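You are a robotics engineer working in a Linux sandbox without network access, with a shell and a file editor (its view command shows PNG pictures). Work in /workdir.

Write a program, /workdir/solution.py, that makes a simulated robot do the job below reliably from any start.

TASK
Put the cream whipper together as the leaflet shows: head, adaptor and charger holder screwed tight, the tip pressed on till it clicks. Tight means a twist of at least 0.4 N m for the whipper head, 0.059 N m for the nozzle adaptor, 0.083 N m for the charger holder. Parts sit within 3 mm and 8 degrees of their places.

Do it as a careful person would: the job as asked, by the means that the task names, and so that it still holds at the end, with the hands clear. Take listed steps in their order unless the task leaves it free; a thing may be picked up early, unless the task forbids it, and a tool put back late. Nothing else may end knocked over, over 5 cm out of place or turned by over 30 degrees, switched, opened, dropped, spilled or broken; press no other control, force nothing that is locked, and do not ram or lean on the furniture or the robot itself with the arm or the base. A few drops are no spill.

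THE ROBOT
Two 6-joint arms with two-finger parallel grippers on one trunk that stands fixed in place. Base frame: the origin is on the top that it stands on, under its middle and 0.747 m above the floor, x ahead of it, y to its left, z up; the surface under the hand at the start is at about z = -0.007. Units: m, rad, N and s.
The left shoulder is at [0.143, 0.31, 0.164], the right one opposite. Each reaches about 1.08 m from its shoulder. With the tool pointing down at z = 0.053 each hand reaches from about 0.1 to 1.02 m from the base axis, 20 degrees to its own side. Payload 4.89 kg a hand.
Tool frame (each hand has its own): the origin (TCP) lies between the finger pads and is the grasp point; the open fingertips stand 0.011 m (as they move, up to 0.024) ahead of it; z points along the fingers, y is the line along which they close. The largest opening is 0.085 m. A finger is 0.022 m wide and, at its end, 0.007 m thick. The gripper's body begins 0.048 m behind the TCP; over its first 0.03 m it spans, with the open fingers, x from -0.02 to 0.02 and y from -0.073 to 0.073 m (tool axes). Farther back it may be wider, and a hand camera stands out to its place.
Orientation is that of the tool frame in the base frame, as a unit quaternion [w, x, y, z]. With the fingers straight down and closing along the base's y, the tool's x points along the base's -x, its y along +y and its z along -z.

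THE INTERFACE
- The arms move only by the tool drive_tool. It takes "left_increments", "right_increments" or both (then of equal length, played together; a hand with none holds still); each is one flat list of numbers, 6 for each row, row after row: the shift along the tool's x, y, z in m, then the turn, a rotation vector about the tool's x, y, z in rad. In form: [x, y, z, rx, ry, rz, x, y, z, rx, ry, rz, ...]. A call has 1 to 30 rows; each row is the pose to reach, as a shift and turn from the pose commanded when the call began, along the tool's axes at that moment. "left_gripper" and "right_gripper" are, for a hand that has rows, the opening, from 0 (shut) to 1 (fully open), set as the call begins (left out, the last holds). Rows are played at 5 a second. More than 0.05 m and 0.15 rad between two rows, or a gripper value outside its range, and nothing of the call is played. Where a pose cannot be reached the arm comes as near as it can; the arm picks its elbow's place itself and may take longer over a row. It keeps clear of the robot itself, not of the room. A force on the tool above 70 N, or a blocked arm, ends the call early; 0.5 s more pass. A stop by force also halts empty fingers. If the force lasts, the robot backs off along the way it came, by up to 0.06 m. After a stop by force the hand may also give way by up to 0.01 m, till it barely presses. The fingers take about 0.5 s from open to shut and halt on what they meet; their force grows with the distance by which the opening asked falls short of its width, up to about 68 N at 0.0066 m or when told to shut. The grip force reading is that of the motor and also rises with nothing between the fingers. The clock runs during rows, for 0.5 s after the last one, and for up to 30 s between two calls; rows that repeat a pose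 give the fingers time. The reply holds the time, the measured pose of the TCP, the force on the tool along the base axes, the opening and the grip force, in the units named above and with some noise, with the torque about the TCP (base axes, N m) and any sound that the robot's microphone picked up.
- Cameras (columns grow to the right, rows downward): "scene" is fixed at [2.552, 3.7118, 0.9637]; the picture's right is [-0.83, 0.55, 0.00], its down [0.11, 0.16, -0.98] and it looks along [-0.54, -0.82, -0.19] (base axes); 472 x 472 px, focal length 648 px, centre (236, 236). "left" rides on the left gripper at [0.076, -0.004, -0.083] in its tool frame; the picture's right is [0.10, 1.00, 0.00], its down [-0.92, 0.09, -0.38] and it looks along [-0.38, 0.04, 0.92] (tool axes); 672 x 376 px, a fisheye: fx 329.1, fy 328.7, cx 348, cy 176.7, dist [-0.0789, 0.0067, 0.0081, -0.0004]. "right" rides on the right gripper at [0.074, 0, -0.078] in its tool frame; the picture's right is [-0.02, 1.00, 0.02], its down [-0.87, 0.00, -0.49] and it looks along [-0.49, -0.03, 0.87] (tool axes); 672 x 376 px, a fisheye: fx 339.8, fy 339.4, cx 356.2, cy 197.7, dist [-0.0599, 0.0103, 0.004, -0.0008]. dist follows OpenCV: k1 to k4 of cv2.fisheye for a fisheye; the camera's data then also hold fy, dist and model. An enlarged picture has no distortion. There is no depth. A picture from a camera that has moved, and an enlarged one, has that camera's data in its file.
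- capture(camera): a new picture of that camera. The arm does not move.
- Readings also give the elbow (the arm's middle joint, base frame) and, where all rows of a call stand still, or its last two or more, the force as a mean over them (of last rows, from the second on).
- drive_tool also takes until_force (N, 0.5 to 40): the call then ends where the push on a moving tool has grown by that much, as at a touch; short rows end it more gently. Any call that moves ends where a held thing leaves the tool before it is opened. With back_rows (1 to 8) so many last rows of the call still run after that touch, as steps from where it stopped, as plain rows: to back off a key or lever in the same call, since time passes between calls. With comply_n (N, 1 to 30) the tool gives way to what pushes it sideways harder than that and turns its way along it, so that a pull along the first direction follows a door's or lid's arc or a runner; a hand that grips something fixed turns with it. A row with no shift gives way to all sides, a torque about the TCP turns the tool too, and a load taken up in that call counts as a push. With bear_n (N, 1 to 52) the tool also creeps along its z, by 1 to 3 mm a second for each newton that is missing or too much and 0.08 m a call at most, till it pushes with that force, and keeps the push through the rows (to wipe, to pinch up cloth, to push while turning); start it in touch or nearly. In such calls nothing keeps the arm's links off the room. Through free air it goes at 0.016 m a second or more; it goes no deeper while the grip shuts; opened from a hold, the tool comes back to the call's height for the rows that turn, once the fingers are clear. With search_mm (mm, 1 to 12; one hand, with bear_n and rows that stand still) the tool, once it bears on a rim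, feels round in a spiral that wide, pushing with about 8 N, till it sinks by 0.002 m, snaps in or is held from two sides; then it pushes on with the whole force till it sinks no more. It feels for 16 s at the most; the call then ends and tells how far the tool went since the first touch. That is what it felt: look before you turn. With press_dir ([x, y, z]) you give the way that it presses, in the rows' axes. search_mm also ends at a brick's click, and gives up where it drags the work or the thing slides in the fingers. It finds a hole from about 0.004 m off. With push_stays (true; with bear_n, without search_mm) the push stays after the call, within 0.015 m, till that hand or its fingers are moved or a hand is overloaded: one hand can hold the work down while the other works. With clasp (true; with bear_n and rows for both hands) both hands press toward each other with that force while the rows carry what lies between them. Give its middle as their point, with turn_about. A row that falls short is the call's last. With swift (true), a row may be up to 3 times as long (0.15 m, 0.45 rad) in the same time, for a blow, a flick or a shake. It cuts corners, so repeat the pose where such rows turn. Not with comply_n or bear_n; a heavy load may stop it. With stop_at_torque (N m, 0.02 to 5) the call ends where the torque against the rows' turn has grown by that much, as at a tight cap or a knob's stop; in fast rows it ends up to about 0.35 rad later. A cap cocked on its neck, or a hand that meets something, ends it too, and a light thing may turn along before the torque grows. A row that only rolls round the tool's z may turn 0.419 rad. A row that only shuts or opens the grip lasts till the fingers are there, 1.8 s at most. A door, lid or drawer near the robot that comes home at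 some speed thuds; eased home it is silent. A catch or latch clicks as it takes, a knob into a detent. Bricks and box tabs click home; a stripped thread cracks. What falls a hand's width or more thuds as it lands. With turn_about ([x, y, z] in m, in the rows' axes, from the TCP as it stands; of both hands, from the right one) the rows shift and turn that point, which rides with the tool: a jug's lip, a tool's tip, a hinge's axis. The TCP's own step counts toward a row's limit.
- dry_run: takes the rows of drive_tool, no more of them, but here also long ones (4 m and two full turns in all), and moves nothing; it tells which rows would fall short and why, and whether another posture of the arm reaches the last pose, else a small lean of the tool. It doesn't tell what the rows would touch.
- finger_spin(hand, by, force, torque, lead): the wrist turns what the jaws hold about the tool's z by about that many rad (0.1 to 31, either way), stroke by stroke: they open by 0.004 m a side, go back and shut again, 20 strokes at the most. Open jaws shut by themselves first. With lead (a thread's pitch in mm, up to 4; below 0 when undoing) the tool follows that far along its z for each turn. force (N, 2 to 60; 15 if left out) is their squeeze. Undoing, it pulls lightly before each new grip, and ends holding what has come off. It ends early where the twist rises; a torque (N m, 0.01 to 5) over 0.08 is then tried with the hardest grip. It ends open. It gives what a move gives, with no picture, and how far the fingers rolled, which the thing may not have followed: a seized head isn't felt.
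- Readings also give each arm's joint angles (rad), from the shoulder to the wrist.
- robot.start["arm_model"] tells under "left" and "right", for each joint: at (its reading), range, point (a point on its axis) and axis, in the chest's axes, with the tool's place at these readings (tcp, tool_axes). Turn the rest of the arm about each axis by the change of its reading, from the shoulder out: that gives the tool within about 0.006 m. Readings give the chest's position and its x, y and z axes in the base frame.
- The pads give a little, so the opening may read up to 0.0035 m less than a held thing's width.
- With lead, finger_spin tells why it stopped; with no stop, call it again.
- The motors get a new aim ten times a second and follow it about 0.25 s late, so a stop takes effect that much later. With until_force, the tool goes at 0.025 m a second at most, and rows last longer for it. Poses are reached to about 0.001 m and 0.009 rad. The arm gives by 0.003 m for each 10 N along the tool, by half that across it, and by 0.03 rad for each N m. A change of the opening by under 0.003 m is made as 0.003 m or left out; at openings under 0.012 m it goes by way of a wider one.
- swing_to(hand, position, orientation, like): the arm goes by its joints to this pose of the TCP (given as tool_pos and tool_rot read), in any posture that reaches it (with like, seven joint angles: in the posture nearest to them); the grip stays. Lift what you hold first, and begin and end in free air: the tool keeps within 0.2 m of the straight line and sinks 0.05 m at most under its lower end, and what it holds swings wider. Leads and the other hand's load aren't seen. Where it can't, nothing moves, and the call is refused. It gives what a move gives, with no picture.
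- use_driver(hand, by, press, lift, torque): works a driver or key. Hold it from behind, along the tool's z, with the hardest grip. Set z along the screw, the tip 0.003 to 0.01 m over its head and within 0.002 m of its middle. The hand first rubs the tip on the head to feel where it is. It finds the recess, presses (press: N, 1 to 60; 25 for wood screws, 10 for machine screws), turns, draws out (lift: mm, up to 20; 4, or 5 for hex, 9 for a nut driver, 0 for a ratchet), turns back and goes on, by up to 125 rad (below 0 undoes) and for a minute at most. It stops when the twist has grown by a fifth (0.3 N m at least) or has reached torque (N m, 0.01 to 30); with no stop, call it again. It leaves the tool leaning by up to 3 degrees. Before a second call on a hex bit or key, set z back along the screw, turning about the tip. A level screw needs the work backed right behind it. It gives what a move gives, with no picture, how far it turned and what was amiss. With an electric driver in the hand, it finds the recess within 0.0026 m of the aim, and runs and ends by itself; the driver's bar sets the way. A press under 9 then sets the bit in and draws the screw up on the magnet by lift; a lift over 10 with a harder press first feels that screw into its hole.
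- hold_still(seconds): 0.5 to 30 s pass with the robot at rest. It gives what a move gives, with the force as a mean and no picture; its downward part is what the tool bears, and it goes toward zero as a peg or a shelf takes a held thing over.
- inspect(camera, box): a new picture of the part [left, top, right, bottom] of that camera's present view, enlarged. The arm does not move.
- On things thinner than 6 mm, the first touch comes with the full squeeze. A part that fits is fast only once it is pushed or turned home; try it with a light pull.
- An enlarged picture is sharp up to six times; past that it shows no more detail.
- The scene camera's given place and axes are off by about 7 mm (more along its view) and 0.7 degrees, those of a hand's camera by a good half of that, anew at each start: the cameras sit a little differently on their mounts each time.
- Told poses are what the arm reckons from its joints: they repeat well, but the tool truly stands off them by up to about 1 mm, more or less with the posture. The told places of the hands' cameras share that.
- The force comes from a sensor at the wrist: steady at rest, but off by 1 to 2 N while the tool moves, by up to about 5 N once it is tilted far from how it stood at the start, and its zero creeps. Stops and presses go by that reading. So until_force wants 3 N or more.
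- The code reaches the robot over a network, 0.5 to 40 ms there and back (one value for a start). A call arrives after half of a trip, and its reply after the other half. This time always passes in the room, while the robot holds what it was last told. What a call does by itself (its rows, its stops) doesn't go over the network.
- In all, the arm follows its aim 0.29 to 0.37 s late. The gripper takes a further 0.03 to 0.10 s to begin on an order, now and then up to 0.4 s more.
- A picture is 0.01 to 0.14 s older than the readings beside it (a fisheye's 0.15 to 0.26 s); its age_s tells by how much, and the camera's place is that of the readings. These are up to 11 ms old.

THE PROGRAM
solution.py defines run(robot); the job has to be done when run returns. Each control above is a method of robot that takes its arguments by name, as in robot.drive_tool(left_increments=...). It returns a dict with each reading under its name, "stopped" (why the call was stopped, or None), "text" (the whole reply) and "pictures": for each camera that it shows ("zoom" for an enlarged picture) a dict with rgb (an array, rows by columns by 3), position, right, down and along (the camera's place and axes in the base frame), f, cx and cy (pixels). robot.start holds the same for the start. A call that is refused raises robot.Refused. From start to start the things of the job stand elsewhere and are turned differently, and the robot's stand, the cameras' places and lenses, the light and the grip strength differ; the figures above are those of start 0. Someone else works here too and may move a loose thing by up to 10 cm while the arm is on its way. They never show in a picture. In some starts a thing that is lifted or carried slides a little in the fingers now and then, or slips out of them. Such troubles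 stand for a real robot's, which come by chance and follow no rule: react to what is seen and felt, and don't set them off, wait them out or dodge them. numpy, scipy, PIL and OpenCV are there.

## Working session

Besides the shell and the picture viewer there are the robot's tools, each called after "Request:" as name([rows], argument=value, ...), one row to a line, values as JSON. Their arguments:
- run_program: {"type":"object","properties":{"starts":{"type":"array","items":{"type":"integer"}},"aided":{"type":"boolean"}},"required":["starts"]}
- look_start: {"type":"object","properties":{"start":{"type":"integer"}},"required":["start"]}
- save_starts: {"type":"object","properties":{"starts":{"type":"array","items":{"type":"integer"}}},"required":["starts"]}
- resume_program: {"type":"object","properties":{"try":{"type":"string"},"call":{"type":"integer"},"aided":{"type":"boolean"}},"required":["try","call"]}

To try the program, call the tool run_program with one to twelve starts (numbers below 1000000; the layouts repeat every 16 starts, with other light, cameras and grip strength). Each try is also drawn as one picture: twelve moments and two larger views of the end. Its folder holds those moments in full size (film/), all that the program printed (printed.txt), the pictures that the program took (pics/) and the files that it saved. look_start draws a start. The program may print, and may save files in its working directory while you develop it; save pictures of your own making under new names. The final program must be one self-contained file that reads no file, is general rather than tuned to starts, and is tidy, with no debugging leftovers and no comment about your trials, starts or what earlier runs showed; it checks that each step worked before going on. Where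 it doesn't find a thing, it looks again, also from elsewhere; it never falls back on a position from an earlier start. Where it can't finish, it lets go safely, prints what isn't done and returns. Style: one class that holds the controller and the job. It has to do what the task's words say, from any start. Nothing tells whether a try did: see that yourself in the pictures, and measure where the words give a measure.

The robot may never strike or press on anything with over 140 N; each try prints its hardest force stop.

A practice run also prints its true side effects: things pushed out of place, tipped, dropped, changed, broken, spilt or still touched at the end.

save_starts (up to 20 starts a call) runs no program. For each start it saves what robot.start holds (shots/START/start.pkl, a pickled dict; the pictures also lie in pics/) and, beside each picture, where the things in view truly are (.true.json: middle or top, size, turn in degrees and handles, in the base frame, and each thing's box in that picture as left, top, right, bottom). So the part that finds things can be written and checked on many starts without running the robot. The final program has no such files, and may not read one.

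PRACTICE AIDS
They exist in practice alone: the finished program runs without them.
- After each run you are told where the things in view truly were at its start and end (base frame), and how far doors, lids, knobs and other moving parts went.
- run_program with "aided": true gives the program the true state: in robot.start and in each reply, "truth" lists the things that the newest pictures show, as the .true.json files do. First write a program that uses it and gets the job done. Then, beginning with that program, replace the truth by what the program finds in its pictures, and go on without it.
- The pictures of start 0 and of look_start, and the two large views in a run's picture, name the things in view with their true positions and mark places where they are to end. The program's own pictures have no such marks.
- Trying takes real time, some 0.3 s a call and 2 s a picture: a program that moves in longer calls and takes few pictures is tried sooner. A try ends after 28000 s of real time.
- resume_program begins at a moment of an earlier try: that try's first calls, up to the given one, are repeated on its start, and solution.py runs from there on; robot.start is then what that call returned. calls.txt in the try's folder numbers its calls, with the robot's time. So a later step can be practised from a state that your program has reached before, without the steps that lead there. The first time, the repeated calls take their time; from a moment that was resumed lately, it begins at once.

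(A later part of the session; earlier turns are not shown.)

```bash
cd /workdir; cat src/00_head.py src/10_robot.py
```

```text
"""Puts a cream whipper together with two arms: one steadies the bottle, the other fits the parts."""
import itertools
from types import SimpleNamespace

import cv2
import numpy as np
from scipy import ndimage
from scipy.spatial.transform import Rotation

MM = 0.001
UP = np.array([0.0, 0.0, 1.0])
HANDS = ("left", "right")
OTHER = {"left": "right", "right": "left"}

# The right arm; the left one is its mirror image.
MIRROR = {"left": np.array([1.0, -1.0, 1.0]), "right": np.ones(3)}
SHOULDER = np.array([0.06, -0.42, 0.164])
UPPER_ARM, FOREARM, WRIST_SIDE, WRIST_LINK, HAND_LENGTH = 0.425, 0.392, 0.134, 0.1, 0.2423
JOINT_LOW = np.array([-1.6, -1.5, 0.25, -1.05, 0.3, -2.98])
JOINT_HIGH = np.array([2.3, 1.85, 2.78, 4.65, 2.84, 2.98])
OPEN = 0.085
JAW_PLAY = 0.012
TIP_GIVE = 0.7 * MM
STAND_OFF = 0.055
HOLD_HEIGHT, HOLD_SHORT = 0.072, 0.012
LOOKOUT = np.array([0.24, -0.15, 0.38])
PICTURE = np.array([672, 376])
ATTEMPTS = 10
STROKES = 500

# The cells of the maps that are made of the table.
CELL = 0.004
MAP = np.dstack(np.meshgrid(np.arange(-0.5, 0.9, CELL), np.arange(-0.84, 0.84, CELL), [0.0], indexing="ij"))

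# Half sections of the round things, upright as they go on the whipper: (radius, height) in mm.
# All sizes share one scale, which is measured.
PROFILES = {
    "bottle": [(0, 0), (28.5, 0), (28.5, 95), (27.6, 101), (22, 107.5), (22, 122), (19.2, 122), (19.2, 20), (0, 20)],
    "gasket": [(14.03, 0), (17.6, 0), (18.3, 6.5), (22, 6.5), (22, 9.4), (14.03, 9.4)],
    "head": [(23, 0), (27.1, 0), (27.1, 23.5), (24.9, 26.5), (0, 26.5), (0, 18), (23, 18)],
    "piston": [(0, 0), (2.9, 0), (3.65, 0.9), (3.65, 10), (5.72, 10), (5.72, 20.7), (4.9, 21.7), (1.85, 21.7),
               (1.85, 19), (0, 19)],
    "adaptor": [(6.9, 0), (8.7, 0), (9.5, 0.9), (9.5, 28.1), (8.7, 29), (4.05, 29), (4.05, 37.2), (3.3, 38), (2, 38),
                (2, 26), (6.9, 26)],
    "charger": [(0, 0), (3.3, 0), (3.95, 0.7), (3.95, 11.3), (6.7, 15), (8.45, 20), (8.45, 51.5), (7.3, 56.2),
                (4, 59.9), (0, 61)],
    "holder": [(9.6, 0), (12.35, 0), (12.35, 64), (11.3, 69.3), (7, 72), (0, 72), (0, 66), (9.6, 62)],
    "tip": [(5.2, 0), (7.55, 0), (7.55, 13.3), (6.8, 17), (8, 24.7), (7.65, 31), (5.2, 39.6), (3.6, 39.6), (4.2, 1.2)],
    "valve port": [(0, 26), (6.2, 26), (6.2, 37), (5.67, 39.65), (4.8, 39.65), (4.1, 38), (4.1, 28), (0, 28)],
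    "gas port": [(0, 26), (9, 26), (9, 35), (8.3, 37.8), (5.9, 37.8), (4.4, 35.8), (4.4, 27), (0, 27)],
    "lever": [(0, 0), (3.8, 0), (3.8, 15.5), (0, 15.5)],
}
PARTS = ("bottle", "gasket", "head", "piston", "adaptor", "charger", "holder", "tip")
PORTS = {"valve port": -16.05, "gas port": 15.05}
LEVER = np.array([(0, 13, 28.5), (0, 28, 29.5), (0, 40.5, 21), (0, 47.3, 5.3)])

# How much of a part's outline must be found for it to count as seen.
LEAST_FIT = {"bottle": 0.2, "gasket": 0.3, "head": 0.2, "piston": 0.17, "adaptor": 0.17, "charger": 0.17,
             "holder": 0.17, "tip": 0.17}

# Heights on a part in mm: the lowest that the fingertips may come, and the band that the pads can hold.
GRIPS = {"bottle": (77, 70, 96), "gasket": (4.3, 3, 9.4), "head": (6, 0, 23.5), "piston": (13, 10, 20.7),
         "adaptor": (13, 1, 28), "charger": (34, 20, 51.5), "holder": (44, 30, 64), "tip": (17, 20, 33)}

# What a part goes on, and in mm from that: its axis' offset, and the heights of its foot where it
# can first touch, where it rests by itself, and where it is home.
SEATS = {"gasket": ("bottle", 0, 122, 120, 115.5), "head": ("bottle", 0, 125, 119, 110.4),
         "piston": ("head", -16.05, 39.7, 29.6, 29.6), "adaptor": ("head", -16.05, 51.3, 32.5, 26),
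         "charger": ("head", 15.05, 37.8, 25.6, 25.6), "holder": ("head", 15.05, 86.6, 34, 26.2),
         "tip": ("head", -16.05, 64, 60, 55)}

# The twist in N m from which a part counts as tight.
TWISTS = {"head": 0.4, "adaptor": 0.059, "holder": 0.083}

# How far from upright, in degrees, a part may be put down on the table, the best first.
TILTS = {"bottle": (0, 90), "gasket": (0, 30, 60, 75, 85), "head": (0, 20, 40, 90), "piston": (90, 0),
         "adaptor": (0, 90), "charger": (90, 0), "holder": (0, 90), "tip": (0, 90)}


def unit(v):
    return np.asarray(v, float) / np.linalg.norm(v, axis=-1, keepdims=True)


def heading(angle):
    return np.stack([np.cos(angle), np.sin(angle), np.zeros_like(angle, dtype=float)], -1)


def pose(position, z=UP, x=(1.0, 0.0, 0.0)):
    """Frames at a position with the given z axis and an x axis as near to x as can be."""
    position, z, x = np.broadcast_arrays(np.asarray(position, float), unit(z), np.asarray(x, float))
    y = unit(np.cross(z, x))
    frames = np.zeros(z.shape[:-1] + (4, 4))
    frames[..., :3, :] = np.stack([np.cross(y, z), y, z, position], -1)
    frames[..., 3, 3] = 1
    return frames


def motion(shift=(0, 0, 0), turn=(0, 0, 0)):
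    frame = np.eye(4)
    frame[:3, :3] = Rotation.from_rotvec(turn).as_matrix()
    frame[:3, 3] = shift
    return frame


def step_between(a, b):
    """The shift and turn that lead from frame a to frame b, along the axes of a."""
    change = np.linalg.inv(a) @ b
    return np.concatenate([change[..., :3, 3], Rotation.from_matrix(change[..., :3, :3]).as_rotvec()], -1)


def shifted(frame, shift):
    frame = frame.copy()
    frame[..., :3, 3] += shift
    return frame


def placed(frame, points):
    return np.asarray(points, float) @ frame[:3, :3].T + frame[:3, 3]


def seen_from(frame, points):
    return (np.asarray(points, float) - frame[:3, 3]) @ frame[:3, :3]


def grid(*axes):
    return np.stack(np.meshgrid(*axes, indexing="ij"), -1).reshape(-1, len(axes)).astype(float)


def plan_distance(points, a, b):
    """Seen from above, how far points are from each of the lines from a to b."""
    offsets, spans = (points - a[:, None])[..., :2], (b - a)[:, None, :2]
    part = np.clip(np.sum(offsets * spans, 2) / (np.sum(spans * spans, 2) + 1e-12), 0, 1)
    return np.linalg.norm(offsets - part[..., None] * spans, axis=2)


def beads(a, b, radius):
    """Balls (x, y, z, radius) that fill a rod from a to b."""
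    count = int(np.linalg.norm(np.subtract(b, a)) / radius * 1.5) + 2
    return np.column_stack([np.linspace(a, b, count), np.full(count, radius)])


class WhipperAssembler:
    """The controller and the job."""

    def __init__(self, robot):
        self.robot = robot
        self.reading = dict(robot.start)
        self.held = {hand: None for hand in HANDS}
        self.worker = self.helper = self.hold = self.site = None
        self.parts, self.last_seen = {}, {}
        self.fitted = {"bottle": np.eye(4)}
        self.random = np.random.default_rng(0)
        self.variety = 0.0
        self.clicked = False
        self.scale = 1.05
        self.table = -0.005
        self.edge_distance = np.zeros(MAP.shape[:2])
        self.walls = []
        self.leaflet = np.zeros((0, 4))
        self.clutter = np.zeros((0, 4))
        self.lens, self.told_mount, self.mount, self.table_tone = {}, {}, {}, {}
        self.sections = {name: self.section(profile) for name, profile in PROFILES.items()}
        for hand in HANDS:
            picture = robot.start["pictures"].get(hand) or self.call("capture", camera=hand)["pictures"][hand]
            self.lens[hand] = {key: picture[key] for key in ("f", "fy", "cx", "cy", "dist") if key in picture}
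            camera = pose(picture["position"], picture["along"], picture["right"])
            self.told_mount[hand] = self.mount[hand] = np.linalg.inv(self.tool(hand)) @ camera

    # ------------------------------------------------------------------ readings and plain moves

    def call(self, control, **arguments):
        reply = getattr(self.robot, control)(**arguments)
        self.reading.update(reply)
        self.clicked |= "snap" in reply["text"] or "click" in reply["text"]
        return reply

    def tool(self, hand):
        turn = Rotation.from_quat(np.roll(self.reading[hand + "_tool_rot"], -1))
        return motion(self.reading[hand + "_tool_pos"], turn.as_rotvec())

    def joints(self, hand):
        return np.delete(self.reading[hand + "_joint angles"], 2)

    def width(self, hand):
        return self.reading[hand + "_grip_width"]

    def twist(self, hand):
        return self.reading[hand + "_ft_torque"][2]

    @staticmethod
    def roll_left(hand, q):
        """How far a wrist can still turn clockwise."""
        return JOINT_HIGH[5] - q[..., 5] * MIRROR[hand][1]

    def drive(self, hand, rows, opening=None, **options):
        options[hand + "_increments"] = np.round(rows, 6).ravel().tolist()
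        if opening is not None:
            options[hand + "_gripper"] = float(np.clip(opening / OPEN, 0, 1))
        return self.call("drive_tool", **options)

    def set_jaws(self, hand, opening):
        self.drive(hand, np.zeros((1, 6)), opening)

    def rest(self):
        self.call("hold_still", seconds=0.5)

    def slide(self, hand, goal, speed=0.1, **options):
        """Moves the tool along a straight line."""
        step = step_between(self.tool(hand), goal)
        count = max(np.linalg.norm(step[:3]) * 5 / speed, np.linalg.norm(step[3:]) / 0.13)
        count = int(np.clip(np.ceil(count), 1, 30))
        return self.drive(hand, np.outer(np.arange(1, count + 1) / count, step), **options)

    def lower(self, hand, distance, speed=0.1, **options):
        return self.slide(hand, shifted(self.tool(hand), -UP * distance), speed, **options)

    def withdraw(self, hand, shift):
        """Moves an empty hand away; a call ends early where the fingers part from a thing."""
        goal = shifted(self.tool(hand), shift)
        for _ in range(2):
            if not self.slide(hand, goal)["stopped"]:
                break

    def touch(self, hand, distance, speed=0.012):
        """Lowers the tool until it meets something; tells whether it did."""
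        return bool(self.lower(hand, distance, speed, until_force=4)["stopped"])

    def press(self, hand, force, rows=8, **options):
        """Bears straight down."""
        way = (-UP @ self.tool(hand)[:3, :3]).tolist()
        return self.drive(hand, np.zeros((rows, 6)), bear_n=force, press_dir=way, **options)

    def align(self, hand, goal, tolerance=0.35 * MM):
        """Moves along a straight line and takes out what the arm leaves over sideways."""
        if self.slide(hand, goal)["stopped"] or np.linalg.norm((goal - self.tool(hand))[:3, 3]) > 3 * MM:
            raise RuntimeError(f"the {hand} hand did not get there")
        for _ in range(6):
            tool = self.tool(hand)
            miss = (goal - tool)[:3, 3] * [1, 1, 0]
            if np.linalg.norm(miss) < tolerance:
                break
            self.drive(hand, [np.r_[0.7 * miss @ tool[:3, :3], 0, 0, 0]] * 2)
            tolerance += 0.04 * MM

    def turn(self, hand, centre, angle, sink=0.0, **options):
        """Turns the tool clockwise about the vertical through a point."""
        tool = self.tool(hand)
        down, count = -UP @ tool[:3, :3], int(np.ceil(abs(angle) / 0.1))
        rows = np.outer(np.arange(1, count + 1) / count, np.r_[down * sink, down * angle])
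        return self.drive(hand, rows, turn_about=seen_from(tool, centre).tolist(), **options)

    def roll(self, hand, angle, opening=None):
        """Turns the wrist clockwise."""
        count = int(np.ceil(abs(angle) / 0.4))
        return self.drive(hand, np.outer(np.arange(1, count + 1) / count, (0, 0, 0, 0, 0, angle)), opening)

    def follow(self, hand, route):
        """Plays a finely sampled route of joint angles as rows."""
        frames = self.skeleton(hand, route)[0]
        steps = step_between(frames[:-1], frames[1:])
        effort = np.max([np.linalg.norm(steps[:, :3], axis=1) / 0.04, np.linalg.norm(steps[:, 3:], axis=1) / 0.11,
                         np.abs(np.diff(route, axis=0)).max(1) / 0.15], axis=0)
        effort = np.concatenate([[0], np.cumsum(effort + 1e-9)])
        marks = np.linspace(0, effort[-1], int(np.ceil(effort[-1])) + 1)[1:]
        frames = self.skeleton(hand, np.column_stack([np.interp(marks, effort, q) for q in route.T]))[0]
        for first in range(0, len(frames), 18):
            chunk = frames[first:first + 18]
            reply = self.drive(hand, step_between(self.tool(hand), chunk))
            if reply["stopped"] or np.linalg.norm(self.tool(hand)[:3, 3] - chunk[-1, :3, 3]) > 0.008:
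                raise RuntimeError(f"the {hand} arm did not get through")

    # ------------------------------------------------------------------ the arms' geometry

    @staticmethod
    def skeleton(hand, q):
        """Tool frames and links (start, end, radius) for rows of joint angles."""
        q = np.atleast_2d(q)
        ahead, side = heading(q[:, 0]), heading(q[:, 0] + np.pi / 2)

        def leaning(angle):
            return np.sin(angle)[:, None] * ahead + np.cos(angle)[:, None] * UP

        pitch = q[:, 1] + q[:, 2] - q[:, 3]
        shoulder = np.tile(SHOULDER, (len(q), 1))
        elbow = shoulder + UPPER_ARM * leaning(q[:, 1])
        wrist = elbow + FOREARM * leaning(q[:, 1] + q[:, 2])
        link = leaning(pitch + np.pi / 2)
        knuckle = wrist + WRIST_SIDE * side
        centre = knuckle + WRIST_LINK * link
        z = np.sin(q[:, 4:5]) * leaning(pitch + np.pi) + np.cos(q[:, 4:5]) * side
        x = -link * np.cos(q[:, 5:]) - np.cross(z, link) * np.sin(q[:, 5:])
        links = [(shoulder - 0.12 * UP, shoulder + 0.02 * UP, 0.066),
                 (shoulder + 0.04 * side, shoulder + 0.158 * side, 0.062),
                 (shoulder + 0.138 * side, elbow + 0.138 * side, 0.052),
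                 (elbow + 0.01 * side, elbow + 0.155 * side, 0.082),
                 (elbow + 0.007 * side, wrist + 0.007 * side, 0.041),
                 (wrist - 0.018 * side, knuckle, 0.042),
                 (knuckle - 0.022 * link, centre, 0.042),
                 (centre - 0.022 * z, centre + 0.12 * z, 0.042)]
        mirror = MIRROR[hand]
        frames = pose((centre + HAND_LENGTH * z) * mirror, z * mirror, x * mirror)
        return frames, [(a * mirror, b * mirror, radius) for a, b, radius in links]

    @staticmethod
    def solve(hand, frames, flip=1):
        """Joint angles for tool frames, with the wrist flipped if flip is -1; NaN where they are hard to reach."""
        frames = np.reshape(frames, (-1, 4, 4))
        x, z, position = (frames[:, :3, column] * MIRROR[hand] for column in (0, 2, 3))
        centre = position - HAND_LENGTH * z - SHOULDER
        radius = np.hypot(centre[:, 0], centre[:, 1])
        with np.errstate(invalid="ignore"):
            base = np.arctan2(centre[:, 1], centre[:, 0]) - np.arcsin(WRIST_SIDE / radius)
            ahead, side = heading(base), heading(base + np.pi / 2)
            pitch = np.arctan2(-flip * np.sum(z * ahead, 1), -flip * z[:, 2])
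            link = np.cos(pitch)[:, None] * ahead - np.sin(pitch)[:, None] * UP
            wrist = centre - WRIST_LINK * link
            out, up = np.sum(wrist * ahead, 1), wrist[:, 2]
            elbow = np.arccos((out ** 2 + up ** 2 - UPPER_ARM ** 2 - FOREARM ** 2) / (2 * UPPER_ARM * FOREARM))
            lift = np.arctan2(out, up) - np.arctan2(FOREARM * np.sin(elbow), UPPER_ARM + FOREARM * np.cos(elbow))
            roll = np.arctan2(-np.sum(x * np.cross(z, link), 1), -np.sum(x * link, 1))
            q = np.column_stack([base, lift, elbow, lift + elbow - pitch, np.arccos(np.sum(z * side, 1)), roll])
            q[~(np.all((q >= JOINT_LOW) & (q <= JOINT_HIGH), 1) & (radius > 0.17))] = np.nan
        q[:, 4] *= flip
        return q

    @staticmethod
    def fingertip(opening):
        """How far the fingertips stand ahead of the tool's origin."""
        return np.sqrt(0.0572 ** 2 - (opening / 2 - 0.0055) ** 2) - 0.0323

    def hand_boxes(self, hand, opening, closed=None):
        """The hand as boxes (low corner, high corner), with the fingers anywhere from opening to closed."""
        closed = opening if closed is None else closed
        inner, outer = closed / 2, opening / 2
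        near, far = self.fingertip(opening), self.fingertip(closed)
        finger = np.array([[(-0.011, inner, near - 0.038), (0.011, outer + 0.0075, far)],
                           [(-0.008, inner, near - 0.038), (0.008, outer + 0.014, far - 0.004)],
                           [(-0.0135, inner, near - 0.055), (0.0135, outer + 0.031, far - 0.041)],
                           [(-0.0195, inner + 0.003, near - 0.065), (0.0195, outer + 0.016, far - 0.038)]])
        twin = np.sort(finger * [1, -1, 1], axis=1)
        camera = placed(self.mount[hand], (0, 0, -0.016))
        body = [[(-0.02, -0.074, -0.1), (0.02, 0.074, -0.048)],
                [(-0.038, -0.044, -0.13), (0.038, 0.044, -0.1)],
                [(-0.056, -0.018, -0.124), (-0.03, 0.018, -0.085)],
                [camera - 0.018, camera + 0.018]]
        return np.concatenate([finger, twin, body])

    def arm_balls(self, hand, q=None, opening=None):
        frames, links = self.skeleton(hand, self.joints(hand) if q is None else q)
        balls = [beads(a[0], b[0], radius + 0.012) for a, b, radius in links]
        for low, high in self.hand_boxes(hand, self.width(hand) if opening is None else opening):
            radius = min(0.012, np.min(high - low) / 2)
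            axes = [np.linspace(a + radius, b - radius, int((b - a) / 0.02) + 1) for a, b in zip(low, high)]
            points = placed(frames[0], grid(*axes))
            balls.append(np.column_stack([points, np.full(len(points), radius + 0.004)]))
        return np.vstack(balls)

    def profile(self, name):
        return np.array(PROFILES[name]) * MM * self.scale

    def radius(self, name):
        return self.profile(name)[:, 0].max()

    def length(self, name):
        return self.profile(name)[:, 1].max()

    def middle(self, name, frame):
        return placed(frame, UP * self.length(name) / 2)

    def part_balls(self, name, frame):
        radius, length = self.radius(name), self.length(name)
        if radius < 0.018:
            balls = beads(UP * radius * 0.5, UP * (length - radius * 0.6), radius * 1.05)
        else:
            small = min(length / 2, 0.01)
            heights = np.linspace(small, length - small, int(length / 0.012) + 1)
            radii = np.where(heights > 0.108 * self.scale, self.radius("gasket"), radius) - small
            ring = heading(np.arange(14) * np.pi / 7)
            balls = np.array([(*(r * way + h * UP), small * 1.1) for r, h in zip(radii, heights) for way in ring])
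        if name == "head":
            extras = [beads(a, b, 5) for a, b in zip(LEVER, LEVER[1:])] + [[(x, 0, 32, 10)] for x in PORTS.values()]
            balls = np.vstack([balls, np.vstack(extras) * MM * self.scale])
        return np.column_stack([placed(frame, balls[:, :3]), balls[:, 3]])

    @staticmethod
    def mast():
        return np.vstack([beads((0, 0, 0), (0, 0, 0.03), 0.057), beads((0, 0, 0.08), (-0.09, 0, 0.1), 0.048),
                          beads((-0.04, 0, 0.1), (-0.13, 0, 0.85), 0.05)])

    def surroundings(self, without=()):
        """Balls that fill all that stands on the table, but for the arms and the named parts."""
        carried = [grip.name for grip in self.held.values() if grip and grip.carried]
        balls = [self.leaflet, self.clutter, self.mast()]
        balls += [self.part_balls(name, frame) for name, frame in self.parts.items()
                  if name not in without and name not in carried]
        return np.vstack(balls)

    def obstacles(self, hand, without=()):
        return np.vstack([self.surroundings(without), self.arm_balls(OTHER[hand])])

    def floor(self, points):
        """The height of the table, or of an arm's foot plate, under points."""
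        on_plate = (np.abs(points[..., 0] - SHOULDER[0]) < 0.093) & (np.abs(np.abs(points[..., 1]) + SHOULDER[1]) < 0.093)
        return self.table + 0.012 * on_plate

    def clearance(self, hand, q, balls, opening=None, closed=None, load=None, table_slack=0.0):
        """The room that is left round an arm for each row of joint angles, up to 0.05 m; below 0 it touches."""
        q = np.atleast_2d(q)
        result = np.full(len(q), -1.0)
        valid = ~np.isnan(q[:, 0])
        if not valid.any():
            return result
        frames, links = self.skeleton(hand, q[valid])
        boxes = self.hand_boxes(hand, self.width(hand) if opening is None else opening, closed)
        centres, radii = balls[:, :3], balls[:, 3]
        squares = np.sum(centres ** 2, 1)

        def to_base(points):
            return np.einsum("nij,kj->nki", frames[:, :3, :3], points) + frames[:, None, :3, 3]

        def squared_distance(a):
            return np.maximum(squares - 2 * a @ centres.T + np.sum(a * a, 1)[:, None], 0)

        corners = np.vstack([grid(*box.T) for box in boxes])
        slack, corners = table_slack * (corners[:, 2] > 0), to_base(corners)
        gaps = [np.full(len(frames), 0.05), (corners[..., 2] - self.floor(corners) + slack).min(1)]
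        gaps += [distance - (corners @ normal).max(1) for normal, distance in self.walls]
        for a, b, radius in links[1:]:
            span = np.linalg.norm(b[0] - a[0])
            along = (b - a) @ centres.T / span - np.sum(a * (b - a), 1)[:, None] / span
            nearest = np.clip(along, 0, span)
            distance = np.sqrt(np.maximum(squared_distance(a) - nearest * (2 * along - nearest), 0))
            gaps.append((distance - radii).min(1) - radius - 0.006)
            gaps.append(np.minimum(a[:, 2], b[:, 2]) - radius - self.table - 0.015)
            gaps += [d - np.maximum(a @ normal, b @ normal) - radius for normal, d in self.walls]
        outer = np.concatenate([corners] + [np.stack([a, (a + b) / 2, b], 1) for a, b, _ in links[5:]], 1)
        padding = np.r_[np.full(corners.shape[1], 0.015), np.full(9, 0.055)]
        for index, (a, b, radius) in enumerate(links[:5]):
            count = corners.shape[1] if index == 4 else len(padding)
            offset, span = outer[:, :count] - a[:, None], (b - a)[:, None]
            part = np.clip(np.sum(offset * span, 2) / np.sum(span * span, 2), 0, 1)
            gaps.append((np.linalg.norm(offset - part[..., None] * span, axis=2) - padding[:count]).min(1) - radius)
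        gap = np.min(gaps, 0)
        rows, near = np.nonzero(squared_distance(to_base([(0.02, 0, -0.06)])[:, 0]) < (radii + 0.15) ** 2)
        local = np.einsum("nji,nj->ni", frames[rows, :3, :3], centres[near] - frames[rows, :3, 3])
        for low, high in boxes:
            np.minimum.at(gap, rows, np.linalg.norm(local - np.clip(local, low, high), axis=1) - radii[near])
        if load is not None:
            for point, radius in zip(to_base(load[:, :3]).transpose(1, 0, 2), load[:, 3]):
                gap = np.minimum(gap, (np.sqrt(squared_distance(point)) - radii).min(1) - radius)
                gap = np.minimum(gap, point[:, 2] - radius - self.floor(point) + table_slack)
        result[valid] = gap
        return result

    def load(self, hand):
        grip = self.held[hand]
        return self.part_balls(grip.name, grip.frame) if grip else None

    # ------------------------------------------------------------------ routes

    @staticmethod
    def joint_line(a, b):
        return np.linspace(a, b, int(np.max(np.abs(b - a) * [1, 1, 1, 0.5, 0.5, 0.3]) / 0.025) + 2)

    def straight_line(self, hand, q, shift):
        steps = np.linspace(0, 1, int(np.linalg.norm(shift) / 0.012) + 2)[1:, None] * shift
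        frames = shifted(np.tile(self.skeleton(hand, q)[0], (len(steps), 1, 1)), steps)
        return np.vstack([q, self.solve(hand, frames, np.sign(q[4]))])

    def plan(self, hand, goal, low=False):
        """A free route to the goal's joint angles: up, across and down; None if there is none."""
        start, balls, load = self.joints(hand), self.obstacles(hand), self.load(hand)
        ends = self.skeleton(hand, [start, goal])[0]
        room = self.clearance(hand, [start, goal], balls, load=load)
        if room[1] < 0:
            return None

        def leg(end, height):
            line = self.straight_line(hand, (start, goal)[end], UP * max(height - ends[end, 2, 3], 0))
            free = self.clearance(hand, line, balls, load=load) >= min(room[end], 0.004) - 0.001
            return line[:max(np.argmin(np.append(free, False)), 1)]

        lowest = ends[:, 2, 3].min() if low else max(ends[:, 2, 3].min(), self.table + 0.17)
        legs = [(leg(0, lowest + extra), leg(1, lowest + extra)) for extra in (0, 0.05, 0.1, 0.16, 0.24, 0.34)]
        stages = [(0.04, 5)] * (self.variety > 0) + [(0.02, 0), (0.008, 0), (0.008, 25), (0.002, 25)]
        for wanted, detours in stages:
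            for _, (up, down) in itertools.product(range(max(detours, 1)), legs):
                via = (up[-1] + down[-1]) / 2
                if detours:
                    via += self.random.normal(size=6) * [0.4, 0.35, 0.35, 0, 0, 0.5]
                    via[3] += via[1] + via[2] - (up[-1] + down[-1])[1:3].sum() / 2
                    if np.any(via < JOINT_LOW) or np.any(via > JOINT_HIGH):
                        continue
                across = np.vstack([self.joint_line(up[-1], via), self.joint_line(via, down[-1])])
                if self.clearance(hand, across[3::6], balls, load=load).min() < min(room[0], 0) - 0.001:
                    continue
                gap = self.clearance(hand, across, balls, load=load)
                ramp = np.arange(len(gap)) * 0.0005 - 0.002
                if np.all(gap >= np.minimum(wanted, np.minimum(gap[0] + ramp, gap[-1] + ramp[::-1]))):
                    return np.vstack([up, across, down[::-1]])
        return None

    def travel(self, hand, goal, low=False):
        """Takes the arm to a tool frame or to joint angles; False if no free route leads there."""
        goal = self.solve(hand, goal)[0] if np.ndim(goal) == 2 else goal
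        route = None if np.isnan(goal[0]) else self.plan(hand, goal, low)
        if route is not None:
            self.follow(hand, route)
        return route is not None

    def go(self, hand, goal, low=False):
        if not self.travel(hand, goal, low):
            raise RuntimeError(f"the {hand} arm found no free way")

    def parking(self, hand):
        """A posture with the arm drawn up and aside."""
        postures = np.array([(base, -0.2, 0.95, 0.75, np.pi / 2, 0.0) for base in (-0.3, 0.0, 0.3, 0.6)])
        return postures[np.argmax(np.minimum(self.clearance(hand, postures, self.surroundings(), OPEN), 0.03))]

    def park(self, hand):
        posture = self.parking(hand)
        if not self.held[hand] and np.abs(self.joints(hand) - posture).max() > 0.03:
            self.travel(hand, posture)

    def standing_by(self, hand):
        """Balls that fill an arm as it stands while the other one works."""
        return self.arm_balls(hand, None if self.held[hand] else self.parking(hand))
```

```bash
cd /workdir; cat src/40_handle.py src/50_job.py
```

```text
    # ------------------------------------------------------------------ choosing grips and places

    def room(self, hand, frames, balls, opening, closed=None):
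        return self.clearance(hand, self.solve(hand, frames), balls, opening, closed, table_slack=0.01)

    def grips(self, name):
        """Tool frames that take a part as it lies, the kind of each grip, and how good it is."""
        frame, axis = self.parts[name], self.parts[name][:3, 2]
        lowest, first, last = np.array(GRIPS[name]) * MM * self.scale
        radius = self.radius(name)
        tip = self.fingertip(2 * radius)
        kinds = grid(np.radians(np.arange(0, 360, 15)), np.linspace(lowest, last, 5))
        kind, roll = grid(np.arange(len(kinds)), np.radians(np.arange(0, 360, 15))).T
        kind, roll = kind.astype(int), roll[:, None]
        lean, height = kinds[kind, :1], kinds[kind, 1:]
        level = frame[:3, 0] if abs(axis[2]) > 0.7 else unit(np.cross(axis, UP))
        across = np.cos(roll) * level + np.sin(roll) * np.cross(axis, level)
        inward = np.cross(axis, across)
        along = np.sin(lean) * inward - np.cos(lean) * axis
        front = frame[:3, 3] + height * axis + 9 * MM * np.sin(lean) * inward
        keep = (along[:, 2] < -0.33) & (np.abs(across[:, 2]) < (0.55 if name == "head" else 0.2))
        if name == "head":
            keep &= np.abs(across @ frame[:3, 1]) < 0.75
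        tools, kind = pose(front - tip * along, along, np.cross(across, along))[keep], kind[keep]
        corners = grid([-0.011, 0.011], [-radius - 0.016, radius + 0.016], [tip])
        bottom = (tools[:, 2, :3] @ corners.T).min(1) + tools[:, 2, 3]
        tools = shifted(tools, UP * np.maximum(self.lowest_point(name, frame) + 1.5 * MM - bottom, 0)[:, None])

        def in_tools(points):
            return np.einsum("nji,nkj->nki", tools[:, :3, :3], points - tools[:, None, :3, 3])

        line = in_tools(placed(frame, np.linspace(first, last, 30)[:, None] * UP))
        on_pad = (np.abs(line[..., 0]) < 0.011) & (line[..., 2] < tip - MM) & (line[..., 2] > tip - 0.037)
        contact = on_pad.mean(1) * (last - first)
        balls = self.part_balls(name, frame)
        local = in_tools(balls[:, :3])
        on_palm = np.any((np.abs(local[..., 0]) < 0.02 + balls[:, 3]) & (local[..., 2] - balls[:, 3] < -0.046), 1)
        merit = (np.minimum(contact / min(last - first, 0.018), 1) - 0.5 * (1 + tools[:, 2, 2])
                 - np.abs(tools[:, 2, 1]) + 0.3 * np.minimum(tools[:, :3, 0] @ axis, 0))
        if name == "head":
            merit -= 0.3 * np.abs(tools[:, :3, 1] @ frame[:3, 1])
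        keep = (contact > min(5 * MM, 0.4 * (last - first))) & ~on_palm
        return tools[keep], kind[keep], merit[keep]

    def lowest_point(self, name, frame):
        heights = []
        for solid, local in self.solids(name):
            axis, foot = frame[:3, :3] @ local[:3, 2], placed(frame, local[:3, 3] * MM * self.scale)
            heights.append(foot[2] + np.min(self.profile(solid) @ [-np.hypot(*axis[:2]), axis[2]]))
        return min(heights)

    def free_grips(self, hand, name, balls):
        """Of each kind of grip the best one for which there is room, best first: (score, kind, tool frame)."""
        tools, kinds, merit = self.grips(name)
        width = 2 * self.radius(name)
        room = np.minimum(self.room(hand, tools, balls, width + JAW_PLAY, width),
                          self.room(hand, shifted(tools, UP * self.hover(name)), balls, width + 2 * JAW_PLAY))
        roll = np.abs(np.nan_to_num(self.solve(hand, tools)[:, 5]))
        score = merit + np.minimum(room, 0.01) * 100 - 0.05 * roll + self.random.normal(size=len(tools)) * self.variety
        best = {}
        for i in np.argsort(-score):
            if room[i] > 0.001:
                best.setdefault(kinds[i], (score[i], kinds[i], tools[i]))
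        return list(best.values())

    def hover(self, name):
        """How far above its grip the hand waits to look at a part."""
        return 0.07 if name in ("bottle", "head") else 0.05

    def seat(self, name, stage):
        """Where a part's foot is when it can first touch (stage 0), rests by itself (1) or is home (2)."""
        base, offset, *heights = SEATS[name]
        frame = self.parts[base] if base in self.fitted else pose(self.seat(base, 2))
        return placed(frame, np.array([offset, 0, heights[stage]]) * MM * self.scale)

    def on_seat(self, name):
        frame = self.parts[name]
        miss = frame[:3, 3] - self.seat(name, 1)
        return frame[2, 2] > 0.985 and np.hypot(*miss[:2]) < 3 * MM and -15 * MM < miss[2] < 8 * MM

    def choose_place(self, hand, name, grip, q, other_arm):
        """The best frame in which a hand, coming from q, holds a part on its seat: (score, frame)."""
        balls = np.vstack([self.surroundings([name]), other_arm])
        at_seat = np.vstack([self.surroundings([name, "bottle", "gasket"]), other_arm])
        places = pose(self.seat(name, 1), UP, heading(np.radians(np.arange(0, 360, 10)))) @ np.linalg.inv(grip)
        lift, width = self.seat(name, 0) - self.seat(name, 1) + UP * 0.02, 2 * self.radius(name)
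        room = np.minimum(self.room(hand, places, at_seat, width + JAW_PLAY, width),
                          self.room(hand, shifted(places, lift), balls, width + JAW_PLAY))
        apart = self.room(hand, places, other_arm, width + JAW_PLAY)
        there = self.solve(hand, places)
        effort = np.abs(there - q).max(1) + np.abs(there[:, 4] - np.pi / 2)
        if name == "head":
            effort += 4 * np.maximum(3 - self.roll_left(hand, there), 0)
        score = 100 * np.minimum(room - 0.01, 0) + 50 * np.minimum(apart - 0.035, 0) - 0.08 * effort
        score = np.where(room > 0.001, score, -np.inf)
        return score.max(), places[np.argmax(score)]

    def choose_pick(self, hand, name, other_arm):
        """The best grip with which a hand can take a part straight to its seat, or None."""
        best, chosen = -np.inf, None
        for score, kind, pick in self.free_grips(hand, name, np.vstack([self.surroundings([name]), other_arm])):
            if score > best + 0.1 and (kind == 0 or name not in ("gasket", "head")):
                grip = np.linalg.inv(pick) @ self.parts[name]
                score += self.choose_place(hand, name, grip, self.solve(hand, pick), other_arm)[0]
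                if score > best:
                    best, chosen = score, pick
        return chosen

    def free_spots(self, balls):
        """Points on the table, and how much room there is round each."""
        spots = grid(np.arange(0.1, 0.7, 0.035), np.arange(-0.56, 0.57, 0.035), [self.table])
        low = balls[balls[:, 2] < self.table + 0.3]
        room = [(np.linalg.norm(spots[:, None, :2] - low[:, :2], axis=2) - low[:, 3]).min(1),
                self.on_map(self.edge_distance, spots) - 0.04]
        return spots, np.min(room + [distance - spots @ normal for normal, distance in self.walls], 0)

    def choose_move(self, name, spots, hands):
        """The best way to put a part down at one of the spots, as near upright as can be: (hand, pick, place)."""
        frame, width = self.parts[name], 2 * self.radius(name)
        tilts = np.append(np.radians(TILTS[name]), np.arccos(np.clip(frame[2, 2], -1, 1)))
        spot, bearing = grid(np.arange(len(spots)), np.radians(np.arange(0, 360, 20))).T
        stands = pose(spots[spot.astype(int)], UP, heading(bearing))
        best, chosen = -np.inf, None
        for hand in hands:
            balls = np.vstack([self.surroundings([name]), self.standing_by(OTHER[hand])])
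            options = itertools.product(enumerate(tilts), self.free_grips(hand, name, balls), (1, -1))
            for (rank, tilt), (score, _, pick), sign in options:
                score -= rank + 3 * (tilt > 1.5 and rank > 0)
                if score < best + 0.1 or tilt == 0 and sign < 0:
                    continue
                turn = motion(turn=(0, sign * tilt, 0)) @ np.linalg.inv(self.gripped(name, pick))
                turn = shifted(turn, -np.r_[self.middle(name, turn @ frame)[:2], self.lowest_point(name, turn @ frame)])
                if (turn @ pick)[2, 2] > 0.01:
                    continue
                places = stands @ turn @ pick
                there = self.solve(hand, places)
                room = np.minimum(self.clearance(hand, there, balls, width + JAW_PLAY, width, table_slack=0.002),
                                  self.room(hand, shifted(places, UP * self.hover(name)), balls, width + JAW_PLAY))
                effort = np.abs(there - self.solve(hand, pick)).max(1) + np.abs(there[:, 4] - np.pi / 2)
                total = np.where(room > 0.001, score + 100 * np.minimum(room - 0.01, 0) - 0.08 * effort, -np.inf)
                if total.max() > best:
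                    best, chosen = total.max(), (hand, pick, places[np.argmax(total)])
        return chosen

    def gripped(self, name, tool):
        """A part's frame, turned about its axis so that y is the line along which the fingers close."""
        frame = self.parts[name]
        return pose(frame[:3, 3], frame[:3, 2], np.cross(tool[:3, 1], frame[:3, 2]))

    def holds(self, hand, sites, loose):
        """Postures in which an arm can steady the bottle at one of the sites: (merit, the site's index, joints)."""
        balls = np.vstack([self.surroundings(self.fitted), self.standing_by(OTHER[hand])])
        index, bearing, flip = grid(np.arange(len(sites)), np.radians(np.arange(0, 360, 12)), (1, -1)).T
        index, along = index.astype(int), heading(bearing)
        frames = pose(sites[index] + UP * HOLD_HEIGHT - along * HOLD_SHORT, along, UP)
        q, before = self.solve(hand, frames, flip), self.solve(hand, shifted(frames, -along * STAND_OFF), flip)
        room = np.minimum(self.clearance(hand, q, balls, OPEN, 2 * self.radius("bottle")),
                          self.clearance(hand, before, balls, OPEN))
        index, along, q, room = (values[room > 0.006] for values in (index, along, q, room))
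        limbs = [(sites[index], sites[index] - 0.3 * along)] + [link[:2] for link in self.skeleton(hand, q)[1]]
        apart = np.min([plan_distance(loose, a, b) for a, b in limbs], 0)
        reach = np.linalg.norm((sites[index] - SHOULDER * MIRROR[OTHER[hand]])[:, :2], axis=1)
        merit = (50 * np.minimum(room, 0.014) + 6 * np.minimum(apart - 0.17, 0).sum(1) - np.abs(reach - 0.55)
                 + 0.3 * np.abs(np.sin(q[:, 4])) + self.random.normal(size=len(q)) * self.variety)
        return zip(merit, index, q)

    def room_to_turn(self, hand, site, other_arm):
        """Whether a hand can turn all the way round above the bottle at a site."""
        frames = pose(site + UP * 0.138 * self.scale, -UP, heading(np.radians(np.arange(0, 360, 15))))
        q = self.solve(hand, np.concatenate([frames, shifted(frames, UP * 0.12)]))
        q = q[~np.isnan(q[:, 0])]
        return (len(q) >= 42 and self.clearance(hand, q, self.surroundings(self.fitted), OPEN).min() > 0.015
                and self.clearance(hand, q, other_arm, 0.075).min() > 0.004)

    def choose_site(self):
        """Chooses the helping hand, where the bottle is to stand, and how it is steadied there."""
        bottle = self.parts["bottle"]
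        names = [name for name in self.parts if name not in self.fitted]
        loose = np.reshape([self.middle(name, self.parts[name]) for name in names], (-1, 3))
        spots, room = self.free_spots(self.surroundings(self.fitted))
        here = np.r_[bottle[:2, 3], self.table]
        sites = np.vstack([here, spots[(room > 0.06) & (len(self.fitted) == 1)]])
        moved = (np.arange(len(sites)) > 0) | (bottle[2, 2] < 0.99)
        cost = 0.8 * moved + np.linalg.norm(sites - here, axis=1)
        options, out_of_reach = [], {}
        for hand in HANDS:
            out_of_reach[hand] = sum(not self.free_grips(OTHER[hand], name, self.surroundings([name])) for name in names)
            options += [(merit - cost[index] - out_of_reach[hand], hand, index, q)
                        for merit, index, q in self.holds(hand, sites, loose)]
        best, weighed = -np.inf, []
        for merit, hand, index, q in sorted(options, key=lambda option: -option[0]):
            if merit <= best or len(weighed) >= 12:
                break
            if any(hand == earlier and np.abs(q - other).max() < 0.3 for earlier, other in weighed):
                continue
            arm = self.arm_balls(hand, q, 2 * self.radius("bottle"))
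            if not self.room_to_turn(OTHER[hand], sites[index], arm):
                continue
            weighed.append((hand, q))
            if moved[index] and not self.choose_move("bottle", sites[[index]], HANDS):
                continue
            self.note("bottle", pose(sites[index]) if moved[index] else bottle)
            merit += out_of_reach[hand] - sum(self.choose_pick(OTHER[hand], name, arm) is None for name in names)
            self.note("bottle", bottle)
            if merit > best:
                best, self.helper, self.worker, self.site, self.hold = merit, hand, OTHER[hand], sites[index], q
        return best > -np.inf

    # ------------------------------------------------------------------ the job

    def calibrate(self, hand):
        """Learns how a camera sits on its hand and how it shows the table; gives its views all round."""
        self.set_jaws(hand, OPEN)
        pads = [self.zoom(hand, placed(self.tool(hand), (0, y, -0.005)), 0.028) for y in (-0.046, 0.046)]
        self.mount[hand], _ = self.fit_mount(pads)
        self.table_tone.pop(hand, None)
        views = self.look_round(hand, LOOKOUT * MIRROR[hand])
        tones = []
        for view in views:
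            pixels = self.project(view, grid(np.arange(0.1, 0.4, 0.01), np.arange(-0.3, 0.3, 0.01), [self.table]))
            tones.append(self.sample(view.tone, pixels)[self.sample(view.clear.astype(np.float32), pixels, 0) > 0.9])
        self.table_tone[hand] = np.median(np.vstack(tones), 0)
        for view in views:
            self.balance(view)
        return views

    def feel_table(self, views):
        """Finds the table's height with the fingertips, at a bare spot."""
        spots, room = self.free_spots(self.surroundings())
        room = np.minimum(room, self.on_map(ndimage.distance_transform_edt(self.bare_map(views) > 0.5) * CELL, spots))
        spots = spots[np.argsort(0.1 * np.linalg.norm(spots - (0.35, 0, 0), axis=1) - np.minimum(room, 0.06))[:20]]
        for spot, hand in itertools.product(spots, HANDS):
            q = self.solve(hand, pose(spot + UP * 0.045, -UP, heading(np.arange(12) * np.pi / 6)))
            free = self.clearance(hand, q, np.vstack([self.surroundings(), self.standing_by(OTHER[hand])]), 0.0) > 0.02
            if free.any():
                self.park(OTHER[hand])
                self.set_jaws(hand, 0)
                self.go(hand, min(q[free], key=lambda posture: np.abs(posture - self.joints(hand)).max()))
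                touched = self.touch(hand, 0.04)
                height = self.tool(hand)[2, 3] - self.fingertip(0.0) + TIP_GIVE
                self.withdraw(hand, UP * 0.05)
                if touched:
                    self.table = height
                    return
        raise RuntimeError("the table was not felt")

    def survey(self):
        """Finds the room's fixed things and all the parts."""
        for hand in HANDS:
            self.withdraw(hand, UP * max(LOOKOUT[2] - 0.01 - self.tool(hand)[2, 3], 0))
        for hand in sorted(HANDS, key=lambda hand: -self.tool(hand)[1, 3] * MIRROR[hand][1]):
            self.go(hand, pose(LOOKOUT * MIRROR[hand], -UP, (-1, 0, 0)))
        views = [view for hand in HANDS for view in self.calibrate(hand)]
        self.find_table(views, self.find_leaflet(views))
        self.rule_out(views, self.leaflet)
        self.parts = {}
        self.clutter = np.vstack([self.part_balls("bottle", pose(point)) for point in self.sightings("bottle", views)[:2]])
        self.feel_table(views)
        for name in ("gasket", "piston", "adaptor", "charger", "bottle", "holder", "tip", "head"):
            if name == "bottle":
                self.clutter = self.clutter[:0]
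            if self.find(name, views) or self.search(name):
                self.rule_out(views, self.part_balls(name, self.parts[name]))
            elif name in ("gasket", "bottle"):
                raise RuntimeError(f"the {name} is nowhere to be seen")
        self.find_clutter(views)

    def bring(self, name):
        """Takes a part to its seat, by way of another place or attitude if it can't be taken as it lies."""
        for _ in range(4):
            pick = self.choose_pick(self.worker, name, self.helping_arm())
            if pick is not None:
                self.steady()
                self.measure(self.top_part())
                self.take(self.worker, name, pick)
                return self.set_on(name)
            self.relocate(name)
        raise RuntimeError(f"no grip takes the {name} to its seat")

    def add(self, name):
        self.clicked = False
        self.arrange()
        self.locate(name)
        if not self.on_seat(name):
            self.bring(name)
        elif not self.steadied():
            self.steady()
            self.measure(self.top_part())
        self.fasten(name)

    def recover(self):
        """After a mishap, puts back what is still carried and lifts the working hands clear."""
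        self.rest()
        for hand, grip in self.held.items():
            if hand == self.helper and self.steadied():
                continue
            if grip and abs(self.width(hand) - grip.width) > 4 * MM:
                self.held[hand] = None
                self.note(grip.name, self.tool(hand) @ grip.frame)
                self.forget(grip.name)
            elif grip and grip.carried:
                self.lower(hand, -0.07)
                self.go(hand, shifted(grip.pick, UP * 0.04))
                self.touch(hand, 0.04, 0.02)
                self.release(hand)
                self.forget(grip.name)
            elif grip:
                self.release(hand)
            if self.clearance(hand, self.joints(hand), self.surroundings())[0] < 0.03 and self.tool(hand)[2, 3] < 0.3:
                self.withdraw(hand, UP * 0.06)

    def persist(self, step, *arguments):
        """Tries a step until it has worked, each time a little differently; tells whether it did."""
        for attempt in range(ATTEMPTS):
            self.variety = 0.06 * attempt
            try:
                if attempt:
                    self.recover()
                step(*arguments)
                return True
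            except Exception as error:
                self.report(error)
        return False

    @staticmethod
    def report(error):
        print(f"Setback: {error}")

    def clear_away(self):
        self.recover()
        self.let_go()
        for hand in HANDS:
            self.park(hand)

    def assemble(self):
        if self.persist(self.survey):
            all(self.persist(self.add, name) for name in PARTS[1:])
        self.persist(self.clear_away)
        missing = [name for name in PARTS if name not in self.fitted]
        print(f"Not done: {', '.join(missing)} not fitted." if missing else "The whipper is put together.")


def run(robot):
    WhipperAssembler(robot).assemble()
```

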